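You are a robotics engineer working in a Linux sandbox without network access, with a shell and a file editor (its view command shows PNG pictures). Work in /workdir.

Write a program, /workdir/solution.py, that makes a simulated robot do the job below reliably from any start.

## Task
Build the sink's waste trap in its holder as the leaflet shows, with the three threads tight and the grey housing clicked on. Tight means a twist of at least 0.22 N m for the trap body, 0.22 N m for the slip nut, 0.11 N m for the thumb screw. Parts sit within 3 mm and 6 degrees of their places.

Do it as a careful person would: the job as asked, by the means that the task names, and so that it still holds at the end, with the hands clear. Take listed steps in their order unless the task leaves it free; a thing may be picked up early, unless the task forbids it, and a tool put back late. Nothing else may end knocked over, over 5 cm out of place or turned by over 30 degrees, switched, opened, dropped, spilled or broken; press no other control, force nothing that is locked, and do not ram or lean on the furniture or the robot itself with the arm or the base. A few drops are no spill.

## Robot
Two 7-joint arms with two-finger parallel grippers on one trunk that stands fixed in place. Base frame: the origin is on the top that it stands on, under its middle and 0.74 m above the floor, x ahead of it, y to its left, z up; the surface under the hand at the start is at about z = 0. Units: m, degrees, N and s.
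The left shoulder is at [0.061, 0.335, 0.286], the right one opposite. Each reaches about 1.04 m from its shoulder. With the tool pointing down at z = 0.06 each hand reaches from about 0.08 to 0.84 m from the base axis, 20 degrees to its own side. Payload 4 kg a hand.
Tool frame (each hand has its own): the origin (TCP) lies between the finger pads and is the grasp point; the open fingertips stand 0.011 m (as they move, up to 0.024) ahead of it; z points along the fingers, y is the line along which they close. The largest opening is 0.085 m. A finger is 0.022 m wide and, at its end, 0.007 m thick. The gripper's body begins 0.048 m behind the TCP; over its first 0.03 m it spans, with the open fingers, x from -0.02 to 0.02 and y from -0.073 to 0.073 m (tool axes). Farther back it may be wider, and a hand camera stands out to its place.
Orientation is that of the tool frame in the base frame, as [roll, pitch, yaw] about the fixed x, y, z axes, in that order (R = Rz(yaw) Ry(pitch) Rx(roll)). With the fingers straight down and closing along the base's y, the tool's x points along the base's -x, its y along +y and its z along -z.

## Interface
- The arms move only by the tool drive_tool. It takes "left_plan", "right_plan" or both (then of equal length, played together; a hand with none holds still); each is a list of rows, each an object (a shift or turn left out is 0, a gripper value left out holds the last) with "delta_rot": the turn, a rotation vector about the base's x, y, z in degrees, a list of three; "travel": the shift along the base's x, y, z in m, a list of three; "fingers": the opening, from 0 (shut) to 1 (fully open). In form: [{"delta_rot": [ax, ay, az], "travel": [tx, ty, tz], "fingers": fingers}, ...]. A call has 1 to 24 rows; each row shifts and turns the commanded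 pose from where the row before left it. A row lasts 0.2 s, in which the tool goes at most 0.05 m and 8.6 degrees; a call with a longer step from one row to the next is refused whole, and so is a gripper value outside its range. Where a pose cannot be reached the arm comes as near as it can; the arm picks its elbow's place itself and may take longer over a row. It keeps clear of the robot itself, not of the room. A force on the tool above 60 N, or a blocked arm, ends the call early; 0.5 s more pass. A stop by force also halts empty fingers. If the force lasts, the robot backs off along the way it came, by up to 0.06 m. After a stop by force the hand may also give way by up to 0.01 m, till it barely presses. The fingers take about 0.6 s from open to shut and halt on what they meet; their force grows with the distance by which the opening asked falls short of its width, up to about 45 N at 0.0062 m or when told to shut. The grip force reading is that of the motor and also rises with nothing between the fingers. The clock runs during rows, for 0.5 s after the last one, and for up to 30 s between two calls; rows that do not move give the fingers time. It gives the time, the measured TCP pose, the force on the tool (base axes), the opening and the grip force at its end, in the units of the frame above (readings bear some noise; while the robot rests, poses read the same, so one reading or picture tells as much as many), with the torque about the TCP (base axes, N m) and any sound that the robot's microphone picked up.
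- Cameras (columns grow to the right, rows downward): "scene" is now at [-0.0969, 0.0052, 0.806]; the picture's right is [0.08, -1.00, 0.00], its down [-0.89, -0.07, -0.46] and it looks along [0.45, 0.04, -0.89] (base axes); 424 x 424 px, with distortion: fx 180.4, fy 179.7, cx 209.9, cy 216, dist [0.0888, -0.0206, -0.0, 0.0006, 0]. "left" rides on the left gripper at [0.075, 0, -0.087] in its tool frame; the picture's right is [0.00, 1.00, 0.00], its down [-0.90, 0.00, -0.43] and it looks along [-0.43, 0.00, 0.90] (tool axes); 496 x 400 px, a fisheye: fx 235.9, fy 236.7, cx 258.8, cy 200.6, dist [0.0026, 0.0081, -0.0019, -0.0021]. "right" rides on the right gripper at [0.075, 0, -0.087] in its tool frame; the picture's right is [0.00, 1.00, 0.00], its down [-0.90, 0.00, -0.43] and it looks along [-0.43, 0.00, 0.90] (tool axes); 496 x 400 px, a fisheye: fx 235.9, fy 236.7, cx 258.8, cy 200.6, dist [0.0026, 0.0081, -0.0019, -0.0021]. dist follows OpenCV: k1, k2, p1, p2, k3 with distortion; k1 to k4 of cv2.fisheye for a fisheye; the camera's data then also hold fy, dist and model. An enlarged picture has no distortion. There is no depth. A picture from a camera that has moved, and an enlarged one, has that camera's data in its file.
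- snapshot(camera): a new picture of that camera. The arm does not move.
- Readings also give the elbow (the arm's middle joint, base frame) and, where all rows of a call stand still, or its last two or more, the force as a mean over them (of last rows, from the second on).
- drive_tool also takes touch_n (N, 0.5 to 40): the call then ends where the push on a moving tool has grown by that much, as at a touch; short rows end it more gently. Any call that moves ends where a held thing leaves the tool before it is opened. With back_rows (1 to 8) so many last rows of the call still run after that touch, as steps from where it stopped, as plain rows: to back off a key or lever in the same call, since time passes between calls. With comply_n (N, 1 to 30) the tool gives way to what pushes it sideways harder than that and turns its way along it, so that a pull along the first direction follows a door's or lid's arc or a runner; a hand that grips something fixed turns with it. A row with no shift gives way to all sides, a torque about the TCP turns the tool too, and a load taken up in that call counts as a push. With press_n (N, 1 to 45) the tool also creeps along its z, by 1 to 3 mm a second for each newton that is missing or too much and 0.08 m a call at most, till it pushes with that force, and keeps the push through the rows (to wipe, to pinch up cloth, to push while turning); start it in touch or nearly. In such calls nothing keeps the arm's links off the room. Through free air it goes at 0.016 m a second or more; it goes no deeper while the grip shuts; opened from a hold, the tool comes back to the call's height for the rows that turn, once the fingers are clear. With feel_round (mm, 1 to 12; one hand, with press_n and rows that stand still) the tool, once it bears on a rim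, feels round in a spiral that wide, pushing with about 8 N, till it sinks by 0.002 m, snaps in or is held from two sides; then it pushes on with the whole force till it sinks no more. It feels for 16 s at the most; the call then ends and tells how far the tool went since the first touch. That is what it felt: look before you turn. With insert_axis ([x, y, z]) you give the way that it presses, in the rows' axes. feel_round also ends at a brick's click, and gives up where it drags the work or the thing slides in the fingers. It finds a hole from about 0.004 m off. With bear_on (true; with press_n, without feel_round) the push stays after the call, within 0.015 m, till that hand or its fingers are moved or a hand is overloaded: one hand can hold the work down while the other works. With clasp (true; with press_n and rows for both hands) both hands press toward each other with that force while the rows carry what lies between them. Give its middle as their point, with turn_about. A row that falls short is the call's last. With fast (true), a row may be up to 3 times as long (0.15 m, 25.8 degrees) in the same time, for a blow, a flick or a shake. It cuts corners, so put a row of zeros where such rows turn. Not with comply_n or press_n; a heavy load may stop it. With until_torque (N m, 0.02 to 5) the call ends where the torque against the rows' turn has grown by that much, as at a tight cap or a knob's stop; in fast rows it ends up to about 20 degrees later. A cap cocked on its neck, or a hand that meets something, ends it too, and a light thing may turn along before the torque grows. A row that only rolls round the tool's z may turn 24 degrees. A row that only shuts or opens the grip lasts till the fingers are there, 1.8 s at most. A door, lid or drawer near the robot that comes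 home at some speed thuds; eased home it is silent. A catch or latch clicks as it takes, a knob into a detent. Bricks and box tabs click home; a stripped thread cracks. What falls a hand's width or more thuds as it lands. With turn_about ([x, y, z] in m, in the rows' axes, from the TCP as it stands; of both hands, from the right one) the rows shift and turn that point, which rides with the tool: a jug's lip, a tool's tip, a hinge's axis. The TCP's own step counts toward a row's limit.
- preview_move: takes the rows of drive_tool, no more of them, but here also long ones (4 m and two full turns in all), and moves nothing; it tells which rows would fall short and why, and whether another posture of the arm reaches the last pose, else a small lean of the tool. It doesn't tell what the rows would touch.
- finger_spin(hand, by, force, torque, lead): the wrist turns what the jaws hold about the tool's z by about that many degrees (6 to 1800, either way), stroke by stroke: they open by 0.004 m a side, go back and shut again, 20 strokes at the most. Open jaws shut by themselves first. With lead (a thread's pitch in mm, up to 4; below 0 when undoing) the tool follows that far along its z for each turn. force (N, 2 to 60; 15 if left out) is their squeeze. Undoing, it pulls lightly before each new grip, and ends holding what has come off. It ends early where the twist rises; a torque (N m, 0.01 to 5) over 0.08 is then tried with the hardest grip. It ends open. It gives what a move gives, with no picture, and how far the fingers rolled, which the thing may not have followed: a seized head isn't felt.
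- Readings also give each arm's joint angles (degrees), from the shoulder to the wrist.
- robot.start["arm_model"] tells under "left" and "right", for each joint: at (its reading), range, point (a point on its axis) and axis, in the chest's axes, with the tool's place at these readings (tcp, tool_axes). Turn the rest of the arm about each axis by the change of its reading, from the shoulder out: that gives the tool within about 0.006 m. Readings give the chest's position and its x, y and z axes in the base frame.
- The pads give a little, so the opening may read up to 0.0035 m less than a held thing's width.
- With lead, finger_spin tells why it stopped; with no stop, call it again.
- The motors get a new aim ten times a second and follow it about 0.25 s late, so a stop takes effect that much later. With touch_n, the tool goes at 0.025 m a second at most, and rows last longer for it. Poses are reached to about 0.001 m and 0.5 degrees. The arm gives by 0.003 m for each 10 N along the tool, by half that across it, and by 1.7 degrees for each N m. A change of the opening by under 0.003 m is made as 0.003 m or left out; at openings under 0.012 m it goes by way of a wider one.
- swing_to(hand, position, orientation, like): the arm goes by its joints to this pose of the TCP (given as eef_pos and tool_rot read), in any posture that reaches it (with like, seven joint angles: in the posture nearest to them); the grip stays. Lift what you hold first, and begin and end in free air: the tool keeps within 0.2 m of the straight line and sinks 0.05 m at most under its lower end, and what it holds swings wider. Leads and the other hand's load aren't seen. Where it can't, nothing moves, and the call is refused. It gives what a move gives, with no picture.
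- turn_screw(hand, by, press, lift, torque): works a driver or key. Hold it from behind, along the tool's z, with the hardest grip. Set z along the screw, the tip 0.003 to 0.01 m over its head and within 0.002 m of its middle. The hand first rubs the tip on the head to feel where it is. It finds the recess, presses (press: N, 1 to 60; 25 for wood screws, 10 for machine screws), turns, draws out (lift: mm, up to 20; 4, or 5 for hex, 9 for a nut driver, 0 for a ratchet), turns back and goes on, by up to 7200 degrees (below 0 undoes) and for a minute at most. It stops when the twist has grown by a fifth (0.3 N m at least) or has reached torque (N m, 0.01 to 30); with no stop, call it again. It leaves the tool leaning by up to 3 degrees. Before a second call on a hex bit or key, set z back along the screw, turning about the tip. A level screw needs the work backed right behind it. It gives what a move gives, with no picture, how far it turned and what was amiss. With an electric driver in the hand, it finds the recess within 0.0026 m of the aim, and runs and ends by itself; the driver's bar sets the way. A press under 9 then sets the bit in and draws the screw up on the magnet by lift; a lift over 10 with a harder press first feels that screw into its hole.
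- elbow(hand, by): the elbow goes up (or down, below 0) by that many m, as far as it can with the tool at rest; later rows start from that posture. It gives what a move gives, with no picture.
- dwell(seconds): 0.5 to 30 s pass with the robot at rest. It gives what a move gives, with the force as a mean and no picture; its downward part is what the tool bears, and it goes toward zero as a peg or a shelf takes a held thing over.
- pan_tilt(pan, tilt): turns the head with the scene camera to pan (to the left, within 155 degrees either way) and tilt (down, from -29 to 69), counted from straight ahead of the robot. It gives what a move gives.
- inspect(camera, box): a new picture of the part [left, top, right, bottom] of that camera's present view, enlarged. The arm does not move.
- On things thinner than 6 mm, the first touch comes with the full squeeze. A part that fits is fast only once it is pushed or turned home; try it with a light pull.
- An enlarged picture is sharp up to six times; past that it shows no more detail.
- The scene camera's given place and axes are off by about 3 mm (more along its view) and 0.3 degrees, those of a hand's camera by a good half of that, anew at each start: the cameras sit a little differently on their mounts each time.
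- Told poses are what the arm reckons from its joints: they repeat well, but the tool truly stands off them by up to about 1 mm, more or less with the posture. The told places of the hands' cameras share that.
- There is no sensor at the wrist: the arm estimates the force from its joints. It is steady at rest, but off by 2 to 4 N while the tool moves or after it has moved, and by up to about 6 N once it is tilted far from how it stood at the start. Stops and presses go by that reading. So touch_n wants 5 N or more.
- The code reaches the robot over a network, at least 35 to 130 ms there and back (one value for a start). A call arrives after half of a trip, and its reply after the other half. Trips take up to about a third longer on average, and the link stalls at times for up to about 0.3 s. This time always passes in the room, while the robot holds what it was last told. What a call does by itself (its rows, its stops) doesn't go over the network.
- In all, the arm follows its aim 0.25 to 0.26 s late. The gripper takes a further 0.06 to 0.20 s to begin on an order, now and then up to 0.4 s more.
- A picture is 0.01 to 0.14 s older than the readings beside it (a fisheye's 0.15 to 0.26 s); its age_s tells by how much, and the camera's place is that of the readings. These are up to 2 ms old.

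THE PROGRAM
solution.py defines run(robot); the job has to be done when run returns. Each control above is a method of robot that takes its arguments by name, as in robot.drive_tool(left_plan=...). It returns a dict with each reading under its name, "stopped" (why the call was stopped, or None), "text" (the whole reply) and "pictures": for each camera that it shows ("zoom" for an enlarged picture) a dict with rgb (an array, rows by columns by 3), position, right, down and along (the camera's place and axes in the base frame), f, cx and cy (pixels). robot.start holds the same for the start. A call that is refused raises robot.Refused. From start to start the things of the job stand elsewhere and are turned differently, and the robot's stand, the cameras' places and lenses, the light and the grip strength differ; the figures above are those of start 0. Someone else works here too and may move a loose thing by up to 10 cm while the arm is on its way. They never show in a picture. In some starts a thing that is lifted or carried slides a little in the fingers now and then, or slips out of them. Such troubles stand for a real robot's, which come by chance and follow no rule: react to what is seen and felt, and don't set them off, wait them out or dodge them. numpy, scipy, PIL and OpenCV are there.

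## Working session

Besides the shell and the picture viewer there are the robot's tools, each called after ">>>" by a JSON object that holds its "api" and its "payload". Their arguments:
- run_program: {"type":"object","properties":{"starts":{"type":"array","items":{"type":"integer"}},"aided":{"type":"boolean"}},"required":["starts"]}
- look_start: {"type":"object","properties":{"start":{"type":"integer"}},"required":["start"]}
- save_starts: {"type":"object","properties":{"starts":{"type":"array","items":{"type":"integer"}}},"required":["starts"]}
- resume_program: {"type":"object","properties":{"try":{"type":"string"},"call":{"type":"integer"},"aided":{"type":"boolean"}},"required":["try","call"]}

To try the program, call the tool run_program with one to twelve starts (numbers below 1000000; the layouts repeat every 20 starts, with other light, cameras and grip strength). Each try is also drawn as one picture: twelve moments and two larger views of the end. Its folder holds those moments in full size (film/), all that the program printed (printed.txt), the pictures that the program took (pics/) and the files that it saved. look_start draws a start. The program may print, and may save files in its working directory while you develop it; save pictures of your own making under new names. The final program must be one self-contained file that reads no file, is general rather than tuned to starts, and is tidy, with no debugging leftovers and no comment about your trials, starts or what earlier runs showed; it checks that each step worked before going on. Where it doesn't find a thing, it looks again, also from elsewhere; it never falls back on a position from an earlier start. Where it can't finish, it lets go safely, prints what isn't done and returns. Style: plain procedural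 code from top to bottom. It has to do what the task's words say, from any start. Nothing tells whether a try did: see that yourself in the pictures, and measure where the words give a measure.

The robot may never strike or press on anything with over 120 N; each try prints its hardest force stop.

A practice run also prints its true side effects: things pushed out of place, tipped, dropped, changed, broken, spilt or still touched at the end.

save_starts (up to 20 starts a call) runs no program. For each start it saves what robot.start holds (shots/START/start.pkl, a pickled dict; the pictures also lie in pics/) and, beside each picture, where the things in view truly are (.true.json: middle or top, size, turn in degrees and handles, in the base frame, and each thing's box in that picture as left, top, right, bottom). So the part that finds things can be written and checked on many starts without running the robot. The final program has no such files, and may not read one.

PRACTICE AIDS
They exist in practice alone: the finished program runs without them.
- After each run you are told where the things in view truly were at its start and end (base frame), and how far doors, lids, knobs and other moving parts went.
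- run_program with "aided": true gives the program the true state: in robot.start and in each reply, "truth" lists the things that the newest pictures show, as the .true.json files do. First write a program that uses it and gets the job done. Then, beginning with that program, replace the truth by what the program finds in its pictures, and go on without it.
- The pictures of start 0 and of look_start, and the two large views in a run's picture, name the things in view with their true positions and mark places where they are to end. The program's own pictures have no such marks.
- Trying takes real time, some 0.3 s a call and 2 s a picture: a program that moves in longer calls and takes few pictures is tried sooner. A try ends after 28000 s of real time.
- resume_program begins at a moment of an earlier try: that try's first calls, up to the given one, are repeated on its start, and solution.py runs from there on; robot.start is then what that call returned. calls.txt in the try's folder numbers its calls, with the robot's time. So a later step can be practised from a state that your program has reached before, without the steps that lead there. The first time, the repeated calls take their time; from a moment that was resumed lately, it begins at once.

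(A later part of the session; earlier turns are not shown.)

```bash
cd /workdir/dev; cat p1.py p2.py
```

```text
"""Builds the waste trap in its holder, in the order of the leaflet.

Every part is a solid of revolution whose edges are fitted to the pictures: first in the
head camera, then from straight above in a hand camera, and again while it is held.
Lengths are in m and angles in degrees; the parts' profiles are in mm.
"""
import re
import warnings
from contextlib import suppress

import cv2
import numpy as np
from scipy import ndimage
from scipy.spatial.transform import Rotation

HANDS = ('left', 'right')
SIDE = {'left': 1, 'right': -1}
X, Y, Z = np.eye(3)
MM = 0.001

job = {}
warnings.filterwarnings('ignore', message='Gimbal lock')


class Setback(Exception):
    """A move or a step did not come off."""


# ---------------------------------------------------------------- poses

def first(option):
    return option[0]


def turn(axis, degrees=1.0):
    return Rotation.from_rotvec(np.asarray(axis, float) * degrees, degrees=True).as_matrix()


def unit(v):
    return v / (np.linalg.norm(v, axis=-1, keepdims=True) + 1e-12)


def norm(v):
    return float(np.linalg.norm(v))


def wrap(angle, period=360.0):
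    return (angle + period / 2) % period - period / 2


def heading(v):
    return float(np.degrees(np.arctan2(v[1], v[0])))


def angle_between(a, b):
    return float(np.degrees(np.arccos(np.clip(unit(a) @ unit(b), -1, 1))))


def frame(position=(0, 0, 0), axes=np.eye(3)):
    pose = np.eye(4)
    pose[:3, :3], pose[:3, 3] = axes, position
    return pose


def apply(pose, points):
    return np.asarray(points) @ pose[:3, :3].T + pose[:3, 3]


def shifted(pose, shift):
    return frame(pose[:3, 3] + shift, pose[:3, :3])


def inverse(pose):
    return frame(-pose[:3, :3].T @ pose[:3, 3], pose[:3, :3].T)


def aligning(a, b):
    """The smallest turn that takes direction a to direction b."""
    return turn(unit(np.cross(a, b)), angle_between(a, b))


def downward(yaw, pitch=0.0):
    """Tool axes with the fingers down, leaning by pitch to the camera's side."""
    return turn(Z, yaw) @ turn(Y, -pitch) @ np.diag([-1.0, 1.0, -1.0])


# ---------------------------------------------------------------- the robot's body

UPPER_ARM, FOREARM, WRIST = 0.4208, 0.3143, 0.3096
JOINT_LIMITS = np.array([168, 120, 168, 143, 168, 112, 166])
CAMERA_MOUNT = np.array([0.075, 0.0, -0.087])


def shoulder(hand):
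    return np.array([0.06, 0.33 * SIDE[hand], 0.2857])


def joint_signs(hand):
    s = SIDE[hand]
    return np.array([-s, 1, s, 1, s, 1, s])


def about_z(degrees):
    c, s = np.cos(np.radians(degrees)), np.sin(np.radians(degrees))
    return np.array([[c, -s, 0], [s, c, 0], [0, 0, 1]])


def about_y(degrees):
    c, s = np.cos(np.radians(degrees)), np.sin(np.radians(degrees))
    return np.array([[c, 0, s], [0, 1, 0], [-s, 0, c]])


def forward(hand, joints):
    """Elbow, wrist and tool pose at these joint angles."""
    a = joints * joint_signs(hand)
    upper = about_z(a[0]) @ about_y(a[1]) @ about_z(a[2])
    lower = upper @ about_y(a[3])
    axes = lower @ about_z(a[4]) @ about_y(a[5]) @ about_z(a[6] + 180)
    elbow = shoulder(hand) + UPPER_ARM * upper[:, 2]
    wrist = elbow + FOREARM * lower[:, 2]
    return elbow, wrist, frame(wrist + WRIST * axes[:, 2], axes)


def ball_joint(axes):
    """Both sets of z-y-z angles that give these axes."""
    sweep = heading(axes[:, 2])
    bend = angle_between(axes[:, 2], Z)
    roll = heading((about_y(-bend) @ about_z(-sweep) @ axes)[:, 0])
    return np.array([sweep, bend, roll]), wrap(np.array([sweep + 180, -bend, roll + 180]))


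def solve_arm(hand, pose, swivel=0.0, near=None):
    """Joint angles for a tool pose, the elbow swivelled from straight up; None if out of reach."""
    reach = pose[:3, 3] - WRIST * pose[:3, 2] - shoulder(hand)
    cosine = (reach @ reach - UPPER_ARM ** 2 - FOREARM ** 2) / (2 * UPPER_ARM * FOREARM)
    if not -1 < cosine < 0.96:
        return None
    bend = np.degrees(np.arccos(cosine))
    lead = heading([UPPER_ARM + FOREARM * cosine, FOREARM * np.sqrt(1 - cosine ** 2)])
    upper = about_z(heading(reach)) @ about_y(angle_between(reach, Z) - lead)
    if swivel:
        upper = turn(unit(reach), swivel) @ upper
    rest = (upper @ about_y(bend)).T @ pose[:3, :3] @ about_z(180)
    near = np.zeros(7) if near is None else near
    options = [np.r_[a, bend, ball_joint(rest)[0]] * joint_signs(hand) for a in ball_joint(upper)]
    options = [q for q in options if (np.abs(q) < JOINT_LIMITS).all()]
    weights = np.array([0.5, 1, 2, 1, 2, 1, 0.5])
    return min(options, key=lambda q: weights @ np.abs(q - near), default=None)


def tip_reach(width):
    """How far the fingertips stand ahead of the TCP at this opening."""
    return 0.011 + 0.93 * (np.sqrt(0.05715 ** 2 - (width / 2 - 0.005) ** 2) - 0.043)


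def gripper_balls(width):
    """The gripper with its cameras as balls (x, y, z, radius) in the tool's frame."""
    tip, half = tip_reach(width), width / 2
    balls = [(0, 0, -z, 0.039) for z in (0.125, 0.15, 0.175)]
    balls += [(0, y, -z, 0.021) for y in (-0.02, 0, 0.02) for z in (0.071, 0.09)]
    balls += [(0.082, 0, -0.099, 0.019), (0.055, 0, -0.112, 0.010)]
    balls += [(-0.040, y, -z, 0.016) for y in (-0.007, 0.007) for z in (0.094, 0.11)]
    balls += [(0.062, y, -0.15, 0.021) for y in (-0.028, 0, 0.028)]
    for s in (-1, 1):
        for x in (-0.0075, 0, 0.0075):
            balls += [(x, s * (half + 0.004), tip - 0.004, 0.004)]
        for x in (-0.0045, 0.0045):
            balls += [(x, s * (half + 0.007), tip - z, 0.007) for z in (0.013, 0.023, 0.033)]
        knuckle = np.array([0, s * (half + 0.021), tip - 0.052, 0.013])
        hinge = np.array([0, s * 0.058, -0.068 - 0.2 * width, 0.013])
        balls += [knuckle + (hinge - knuckle) * k for k in (0, 0.33, 0.67, 1)]
        balls += [(0, s * (half + 0.006), tip - 0.048, 0.010)]
    return np.array(balls, float)


def placed(pose, balls):
    return np.c_[apply(pose, balls[:, :3]), balls[:, 3]]


def rod(a, b, radius):
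    count = int(norm(np.subtract(b, a)) / (0.7 * radius)) + 2
    return np.c_[np.linspace(a, b, count), np.full(count, radius)]


def arm_balls(hand, joints):
    elbow, wrist, tool = forward(hand, joints)
    start = shoulder(hand) + 0.3 * (elbow - shoulder(hand))
    return np.vstack([rod(start, elbow, 0.062), rod(elbow, wrist, 0.055),
                      rod(wrist, apply(tool, [0, 0, -0.2]), 0.045)])


def fixed_posts():
    """The arms' bases and the head's pole as upright cylinders (x, y, radius, bottom, top)."""
    posts = [(0.06, y, 0.048, 0, 0.34) for y in (0.33, -0.33)]
    posts += [(0, 0, 0.052, 0, 0.046), (0, 0, 0.04, 0, 0.15)]
    posts += [(0.061, y, 0.015, 0.089, 0.108) for y in (-0.016, 0, 0.016)]
    posts += [(x, 0, 0.031, 0.089, 0.108) for x in (0.04, -0.05, -0.09)]
    posts += [(0.025 - 0.2 * z, 0, 0.036, z - 0.05, z + 0.05) for z in np.arange(0.16, 0.7, 0.1)]
    return np.array(posts + [(-0.11, 0, 0.07, 0.7, 0.92)])


def gap_to_posts(balls, posts):
    low, high = balls[:, :3].min(0) - 0.1, balls[:, :3].max(0) + 0.1
    reach = posts[:, 2:3]
    near = ((posts[:, :2] + reach > low[:2]) & (posts[:, :2] - reach < high[:2])).all(1)
    posts = posts[near & (posts[:, 4] > low[2])]
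    if not len(posts):
        return 0.04
    side = np.hypot(balls[:, :1] - posts[:, 0], balls[:, 1:2] - posts[:, 1]) - posts[:, 2]
    over = np.maximum(balls[:, 2:3] - posts[:, 4], posts[:, 3] - balls[:, 2:3])
    apart = np.hypot(np.maximum(side, 0), np.maximum(over, 0)) + np.minimum(np.maximum(side, over), 0)
    return float((apart - balls[:, 3:4]).min())


def gap_to_balls(a, b):
    return float((np.linalg.norm(a[:, None, :3] - b[:, :3], axis=2) - a[:, 3:4] - b[:, 3]).min())


def other(hand):
    return HANDS[hand == 'left']


def body_balls(hand):
    """One arm with its gripper as it stands."""
    return np.vstack([arm_balls(hand, joints_of(hand)),
                      placed(tool_of(hand), gripper_balls(width_of(hand)))])


def arm_gap(hand, joints, tool_balls, posts, idle):
    """The room that a posture leaves to the things, the table, the idle arm and its own upper arm."""
    arm = arm_balls(hand, joints)
    elbow, _, tool = forward(hand, joints)
    ends = placed(tool, tool_balls)
    own = SIDE[hand] * posts[:, 1] == 0.33
    bulky = np.vstack([arm, ends[tool_balls[:, 2] < -0.06]])
    return min(gap_to_posts(ends, posts), gap_to_posts(arm, posts[~own]) - 0.005,
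               gap_to_posts(arm[len(arm) // 2:], posts[own]) - 0.005,
               gap_to_balls(bulky, idle) - 0.02, (bulky[:, 2] - bulky[:, 3]).min(),
               gap_to_balls(ends, rod(shoulder(hand), elbow, 0.06)) - 0.005)


# ---------------------------------------------------------------- readings and moves

def act(name, **arguments):
    try:
        reply = getattr(job['robot'], name)(**arguments)
    except job['robot'].Refused as reason:
        raise Setback(f'{name} was refused: {reason}')
    job['now'] = {**job['now'], **reply}
    return reply


def tool_of(hand):
    now = job['now']
    axes = Rotation.from_euler('xyz', now[hand + '_tool_rot'], degrees=True).as_matrix()
    return frame(now[hand + '_eef_pos'], axes)


def joints_of(hand):
    return np.array(job['now'][hand + '_joint angles'], float)


def width_of(hand):
    return job['now'][hand + '_gripper_width']


def force_on(hand):
    return np.array(job['now'][hand + '_wrist_force'])


def drive(hand, rows, **options):
    return act('drive_tool', **{hand + '_plan': rows}, **options)


def move(hand, pose, step=0.03, rest=0, **options):
    """Goes to a pose in a straight line; gives the reason if it was stopped."""
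    now = tool_of(hand)
    shift = pose[:3, 3] - now[:3, 3]
    twist = Rotation.from_matrix(pose[:3, :3] @ now[:3, :3].T).as_rotvec(degrees=True)
    count = int(max(norm(shift) / step, norm(twist) / 7)) + 1
    rows = [{'travel': (shift / count).tolist(), 'delta_rot': (twist / count).tolist()}] * count
    rows += [{'travel': [0, 0, 0]}] * rest
    for k in range(0, len(rows), 24):
        stopped = drive(hand, rows[k:k + 24], **options)['stopped']
        if stopped:
            return stopped
    return None


def settle(hand, pose, within=0.35 * MM, step=0.02):
    """Goes to a pose in free air and corrects until the reading agrees."""
    free = force_on(hand)
    for _ in range(5):
        now = tool_of(hand)
        error = pose[:3, 3] - now[:3, 3]
        if norm(error * [1, 1, 0.5]) < within and norm(pose[:3, :3] - now[:3, :3]) < 0.01:
            return
        aim = shifted(pose, -0.3 * error) if norm(error) < 1.5 * MM else pose
        stopped = move(hand, aim, step, rest=3)
        if stopped:
            raise Setback(f'the hand was stopped: {stopped}')
        if norm(force_on(hand) - free) > 7 and norm(force_on(hand)) > norm(free):
            break
    if norm(pose[:3, 3] - tool_of(hand)[:3, 3]) > 3 * MM:
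        raise Setback('the hand did not get to its place')


def set_fingers(hand, width):
    drive(hand, [{'fingers': float(np.clip(width / 0.085, 0, 1))}])


def swing(hand, joints, pose=None):
    """Goes to a posture by the joints; gives whether the robot took the order."""
    pose = forward(hand, joints)[2] if pose is None else pose
    angles = Rotation.from_matrix(pose[:3, :3]).as_euler('xyz', degrees=True)
    try:
        reply = act('swing_to', hand=hand, position=pose[:3, 3].tolist(),
                    orientation=angles.tolist(), like=joints.tolist())
    except Setback:
        return False
    if reply['stopped']:
        raise Setback(f"the arm was stopped: {reply['stopped']}")
    return True

# ---------------------------------------------------------------- pictures

def view_of(picture, camera):
    """A picture with its camera's pose, corrected by what is known of the mount."""
    told = frame(picture['position'], np.array([picture[k] for k in ('right', 'down', 'along')], float).T)
    told[:3, :3] = Rotation.from_matrix(told[:3, :3]).as_matrix()
    return {'told': told, 'pose': told @ job['mount'][camera], 'camera': camera,
            'f': np.array([picture['f'], picture.get('fy', picture['f'])], float),
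            'middle': np.array([picture['cx'], picture['cy']], float),
            'model': picture.get('model'), 'dist': picture.get('dist'),
            'rgb': np.asarray(picture['rgb'], np.float32), 'boxes': ()}


def project(view, points):
    local = (points - view['pose'][:3, 3]) @ view['pose'][:3, :3]
    flat, depth, k = local[..., :2], local[..., 2:], view['dist']
    if view['model'] == 'fisheye':
        spread = np.linalg.norm(flat, axis=-1, keepdims=True) + 1e-12
        a = np.arctan2(spread, depth)
        flat = flat / spread * a * (1 + k[0] * a ** 2 + k[1] * a ** 4 + k[2] * a ** 6 + k[3] * a ** 8)
    else:
        flat = flat / np.maximum(depth, 1e-3)
        if k is not None:
            r2 = np.minimum((flat ** 2).sum(-1, keepdims=True), 3.0)
            flat = flat * (1 + k[0] * r2 + k[1] * r2 ** 2)
    return view['middle'] + view['f'] * flat


def in_picture(view, pixels, margin=2):
    height, width = view['rgb'].shape[:2]
    return ((pixels >= margin) & (pixels < (width - 1 - margin, height - 1 - margin))).all(-1)


def sample(image, pixels):
    flat = pixels.reshape(-1, 2).astype(np.float32)
    padded = np.resize(flat, (len(flat) // 1000 + 1, 1000, 2))
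    values = cv2.remap(image, padded, None, cv2.INTER_LINEAR, borderMode=cv2.BORDER_REPLICATE)
    return values.reshape(-1, *image.shape[2:])[:len(flat)].reshape(*pixels.shape[:-1], *image.shape[2:])


def pixels_per_mm(view, point):
    return view['f'][0] * MM / max(0.02, (point - view['pose'][:3, 3]) @ view['pose'][:3, 2])


def snapshot(camera):
    return view_of(act('snapshot', camera=camera)['pictures'][camera], camera)


def enlarge(camera, points, wide=None):
    """An enlarged picture that holds these points."""
    if wide is None:
        wide = job['lens'][camera]
        wide = dict(wide, pose=tool_of(camera) @ wide['on_tool'] @ job['mount'][camera])
    pixels = project(wide, np.asarray(points))
    size = np.array(wide['rgb'].shape[1::-1])
    half = min(max(np.ptp(pixels, axis=0).max() / 2, size[0] / 12), size.min() / 2 - 1)
    middle = np.clip((pixels.min(0) + pixels.max(0)) / 2, half, size - 1 - half)
    box = [int(round(v)) for v in (*(middle - half), *(middle + half))]
    return view_of(act('inspect', camera=camera, box=box)['pictures']['zoom'], camera)


def around(point, radius):
    return np.asarray(point) + radius * np.vstack([np.eye(3), -np.eye(3)])


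# ---------------------------------------------------------------- edges of the parts

def solid(profile, faint=(), pose=np.eye(4)):
    """A solid of revolution from its (radius, height) corners, counter-clockwise, in mm."""
    corners = np.array(profile, float)
    cells = np.zeros((int(corners[:, 1].max() * 5) + 4, int(corners[:, 0].max() * 5) + 4), np.uint8)
    cv2.fillPoly(cells, [np.round(corners * 5).astype(np.int32)], 1, offset=(0, 1))
    cells = cv2.erode(cells, cv2.getStructuringElement(cv2.MORPH_CROSS, (5, 5)))
    rims = [c * MM for i, c in enumerate(corners) if i not in faint and c[0] > 0]
    return {'corners': corners * MM, 'cells': cells.astype(bool), 'rims': rims, 'pose': pose}


def within_solid(body, points):
    column = (np.hypot(points[..., 0], points[..., 1]) * 5000 + 0.5).astype(int)
    row = (points[..., 2] * 5000 + 1.5).astype(int)
    rows, columns = body['cells'].shape
    return body['cells'][np.clip(row, 0, rows - 1), np.minimum(column, columns - 1)]


def ring_points(radius, height, count):
    a = np.arange(count) * 2 * np.pi / count
    return (np.c_[radius * np.cos(a), radius * np.sin(a), np.full(count, height)],
            np.c_[-np.sin(a), np.cos(a), np.zeros(count)])


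def line_points(a, b, spacing):
    count = int(norm(b - a) / spacing) + 1
    share = (np.arange(count)[:, None] + 0.5) / count
    return a + share * (b - a), np.tile(unit(b - a), (count, 1))


def solid_edges(body, eye, spacing):
    """Points and directions along a solid's rims and along its outline as seen from eye."""
    rims, heights = body['rims'], body['corners'][:, 1]
    if heights.max() < 7 * MM and abs(unit(eye)[2]) < 0.35:
        # A ring that is seen edge-on shows the rims of its faces.
        rims = body['corners'][[heights.argmin(), heights.argmax()]]
    edges = [ring_points(r, z, int(2 * np.pi * r / spacing) + 6) for r, z in rims]
    for (r0, z0), (r1, z1) in zip(body['corners'], np.roll(body['corners'], -1, 0)):
        if z1 - z0 < 2 * MM or min(r0, r1) == 0:
            continue
        cosine = (r0 + (r0 - r1) / (z1 - z0) * (z0 - eye[2])) / (norm(eye[:2]) + 1e-9)
        if abs(cosine) < 0.95:
            for side in (-1, 1):
                out = about_z(heading(eye) + side * np.degrees(np.arccos(cosine)))[:, 0]
                edges.append(line_points(r0 * out + z0 * Z, r1 * out + z1 * Z, spacing / 1.5))
    return edges


def finger_boxes(hand):
    """The fingers as boxes (pose, half sizes) that hide things from the cameras."""
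    tool, half = tool_of(hand), width_of(hand) / 2
    tip = tip_reach(2 * half)
    boxes = [((0, s * (half + 0.007), tip - 0.022), (0.0112, 0.0072, 0.02)) for s in (-1, 1)]
    boxes += [((0, s * (half + 0.014), tip - 0.06), (0.014, 0.015, 0.018)) for s in (-1, 1)]
    boxes += [((0, 0, -0.07), (0.022, 0.05, 0.022))]
    return [(tool @ frame(middle), np.array(size)) for middle, size in boxes]


def within_things(points, things):
    inside = np.zeros(points.shape[:-1], bool)
    for name, pose in things:
        for body in SOLIDS[name]:
            inside |= within_solid(body, apply(inverse(pose @ body['pose']), points))
    return inside


def unhidden(points, eye, things, boxes):
    """Which points can be seen from eye past these (name, pose) things and boxes."""
    steps = np.r_[0.6:6:0.6, 6:110:1.5] * MM
    seen = ~within_things(points[:, None] + unit(eye - points)[:, None] * steps[:, None], things).any(1)
    for pose, size in boxes:
        start, end = apply(inverse(pose), points), apply(inverse(pose), eye)
        way = end - start + 1e-9
        near, far = (-size - start) / way, (size - start) / way
        enter, leave = np.minimum(near, far).max(1), np.maximum(near, far).min(1)
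        seen &= ~((enter < leave) & (leave > 0) & (enter < 1))
    return seen


def visible_edges(view, name, pose, others=(), spacing=1.5 * MM):
    """The part's edges that the view shows, as points and directions in the part's frame."""
    eye = view['pose'][:3, 3]
    points, ways = [], []
    for body in SOLIDS[name]:
        for p, w in solid_edges(body, apply(inverse(pose @ body['pose']), eye), spacing):
            points.append(apply(body['pose'], p))
            ways.append(w @ body['pose'][:3, :3].T)
    for a, b in STRAIGHT_EDGES.get(name, ()):
        p, w = line_points(a, b, spacing)
        points.append(p)
        ways.append(w)
    points, ways = np.vstack(points), np.vstack(ways)
    world = apply(pose, points)
    seen = in_picture(view, project(view, world))
    seen[seen] = unhidden(world[seen], eye, [(name, pose), *others], view['boxes'])
    return points[seen], ways[seen]


def edge_normals(view, pose, points, ways):
    pixels = project(view, apply(pose, points))
    along = unit(project(view, apply(pose, points + 0.1 * MM * ways)) - pixels)
    return pixels, np.c_[-along[:, 1], along[:, 0]]


def gradients(view, blur):
    """Products of the picture's colour gradients, in units of their usual size."""
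    blur = round(max(blur, 0.8) * 3) / 3
    if blur not in view:
        image = cv2.GaussianBlur(np.sqrt(view['rgb'] + 8), (0, 0), blur)
        gx, gy = cv2.Scharr(image, cv2.CV_32F, 1, 0), cv2.Scharr(image, cv2.CV_32F, 0, 1)
        products = np.dstack([(gx * gx).sum(2), (gx * gy).sum(2), (gy * gy).sum(2)])
        usual = np.percentile(products[::3, ::3, 0] + products[::3, ::3, 2], 40)
        view[blur] = products / np.float32(usual + (0.35 / blur) ** 2)
    return view[blur]


def edge_strength(products, pixels, normals):
    """How much more the picture changes across the given edges than along them."""
    xx, xy, yy = np.moveaxis(sample(products, pixels), -1, 0)
    nx, ny = normals[..., 0], normals[..., 1]
    across = np.maximum(xx * nx * nx + 2 * xy * nx * ny + yy * ny * ny, 0)
    return np.maximum(np.sqrt(across) - 1.5 * np.sqrt(np.maximum(xx + yy - across, 0)), 0)


def edge_match(view, name, pose, shifts, blur, others=(), spacing=3 * MM):
    """How well the part's edges match the picture at each of these shifts, from 0 to 1."""
    points, ways = visible_edges(view, name, pose, others, spacing)
    if len(points) < 12:
        return np.zeros(len(shifts))
    normals = edge_normals(view, pose, points, ways)[1]
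    products = gradients(view, blur * pixels_per_mm(view, pose[:3, 3]))
    pixels = project(view, apply(pose, points) + shifts[:, None])
    strength = edge_strength(products, pixels, normals) * in_picture(view, pixels)
    return (strength / (strength + 5)).mean(1)


def best_shift(views, name, pose, shifts, others):
    scores = sum(edge_match(view, name, pose, shifts, 0.8, others) for view in views)
    return float(scores.max()), shifted(pose, shifts[scores.argmax()])


def lattice(across, along, reach, step):
    """Shifts along two directions, up to reach."""
    a, b = np.meshgrid(*[np.arange(-int(reach / step), int(reach / step) + 1) * step] * 2)
    inside = np.hypot(a, b) <= reach * 1.05
    return a[inside][:, None] * across + b[inside][:, None] * along


def edge_peaks(view, pixels, normals, span, scale):
    """Along each normal, the offsets in pixels at which the picture has an edge, with weights."""
    offsets = np.arange(-span, span + 0.1, 0.5)
    along = np.c_[normals[:, 1], -normals[:, 0]]
    products = gradients(view, 0.12 * scale)
    lines = pixels[:, None] + offsets[:, None] * normals[:, None]
    strength = np.mean([edge_strength(products, lines + s * scale * along[:, None], normals[:, None])
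                        for s in (-0.4, 0, 0.4)], 0) * in_picture(view, lines)
    before, here, after = strength[:, :-2], strength[:, 1:-1], strength[:, 2:]
    peak = (here > before) & (here >= after) & (here > 1.2)
    exact = offsets[1:-1] + 0.25 * (after - before) / np.maximum(2 * here - before - after, 1e-6)
    weights = peak * here ** 2 / (here ** 2 + 25)
    best = np.argsort(-weights, axis=1)[:, :8]
    return np.take_along_axis(exact * peak, best, 1), np.take_along_axis(weights, best, 1)


def nudged(pose, change, pivot):
    """A pose shifted by change[:3] and turned by change[3:] about pivot."""
    axes = turn(change[3:])
    return frame(pivot + axes @ (pose[:3, 3] - pivot) + change[:3], axes @ pose[:3, :3])


def solve_edges(rates, offsets, weights, widths):
    """The change of the unknowns that lays the edges on the peaks, from wide to narrow."""
    change, stiffness = np.zeros(rates.shape[1]), 0.5 * np.eye(rates.shape[1])
    for width in np.repeat(widths.T, 6, 0):
        miss = offsets - (rates @ change)[:, None]
        share = weights * np.exp(-0.5 * (miss / width[..., None]) ** 2)
        total = share.sum(1) + 1e-9
        trust = total / (total + 0.1) / width ** 2
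        aim = (share * offsets).sum(1) / total
        change = np.linalg.solve(rates.T @ (rates * trust[:, None]) + stiffness, rates.T @ (trust * aim))
    return change, total / (total + 0.1)


def edge_terms(view, pose, edges, freedoms, pivot, width):
    """For each edge point: how the freedoms move it, the picture's edges near it, and how far to heed them."""
    scale = pixels_per_mm(view, pivot)
    pixels, normals = edge_normals(view, pose, *edges)
    rates = np.array([((project(view, apply(nudged(pose, 0.1 * f, pivot), edges[0])) - pixels) * normals).sum(1) * 10
                      for f in freedoms]).T
    offsets, weights = edge_peaks(view, pixels, normals, max(3.0, (2.5 * width + 0.5) * scale), scale)
    widths = np.maximum(np.geomspace(width, max(width / 2.5, 0.18), 4) * scale, 0.6)
    return rates, offsets, weights, np.tile(widths, (len(pixels), 1))


def refine(views, name, pose, freedoms, others=(), slack=1.0):
    """Fits the pose to the edges along the given freedoms; gives the share that matched and the pose."""
    quality = 0.0
    for width in (slack, slack / 2.5, 0.25):
        edges = [visible_edges(view, name, pose, others) for view in views]
        if min(len(points) for points, _ in edges) < 20:
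            return 0.0, pose
        pivot = apply(pose, edges[0][0].mean(0) * Z)
        terms = [edge_terms(view, pose, seen, freedoms, pivot, width) for view, seen in zip(views, edges)]
        change, matched = solve_edges(*map(np.vstack, zip(*terms)))
        pose, quality = nudged(pose, change @ np.array(freedoms), pivot), float(matched.mean())
    return quality, pose


def slides(*directions):
    return [np.r_[d * MM, 0, 0, 0] for d in directions]


def tilts(*axes):
    return [np.r_[0, 0, 0, a * 2.0] for a in axes]
```

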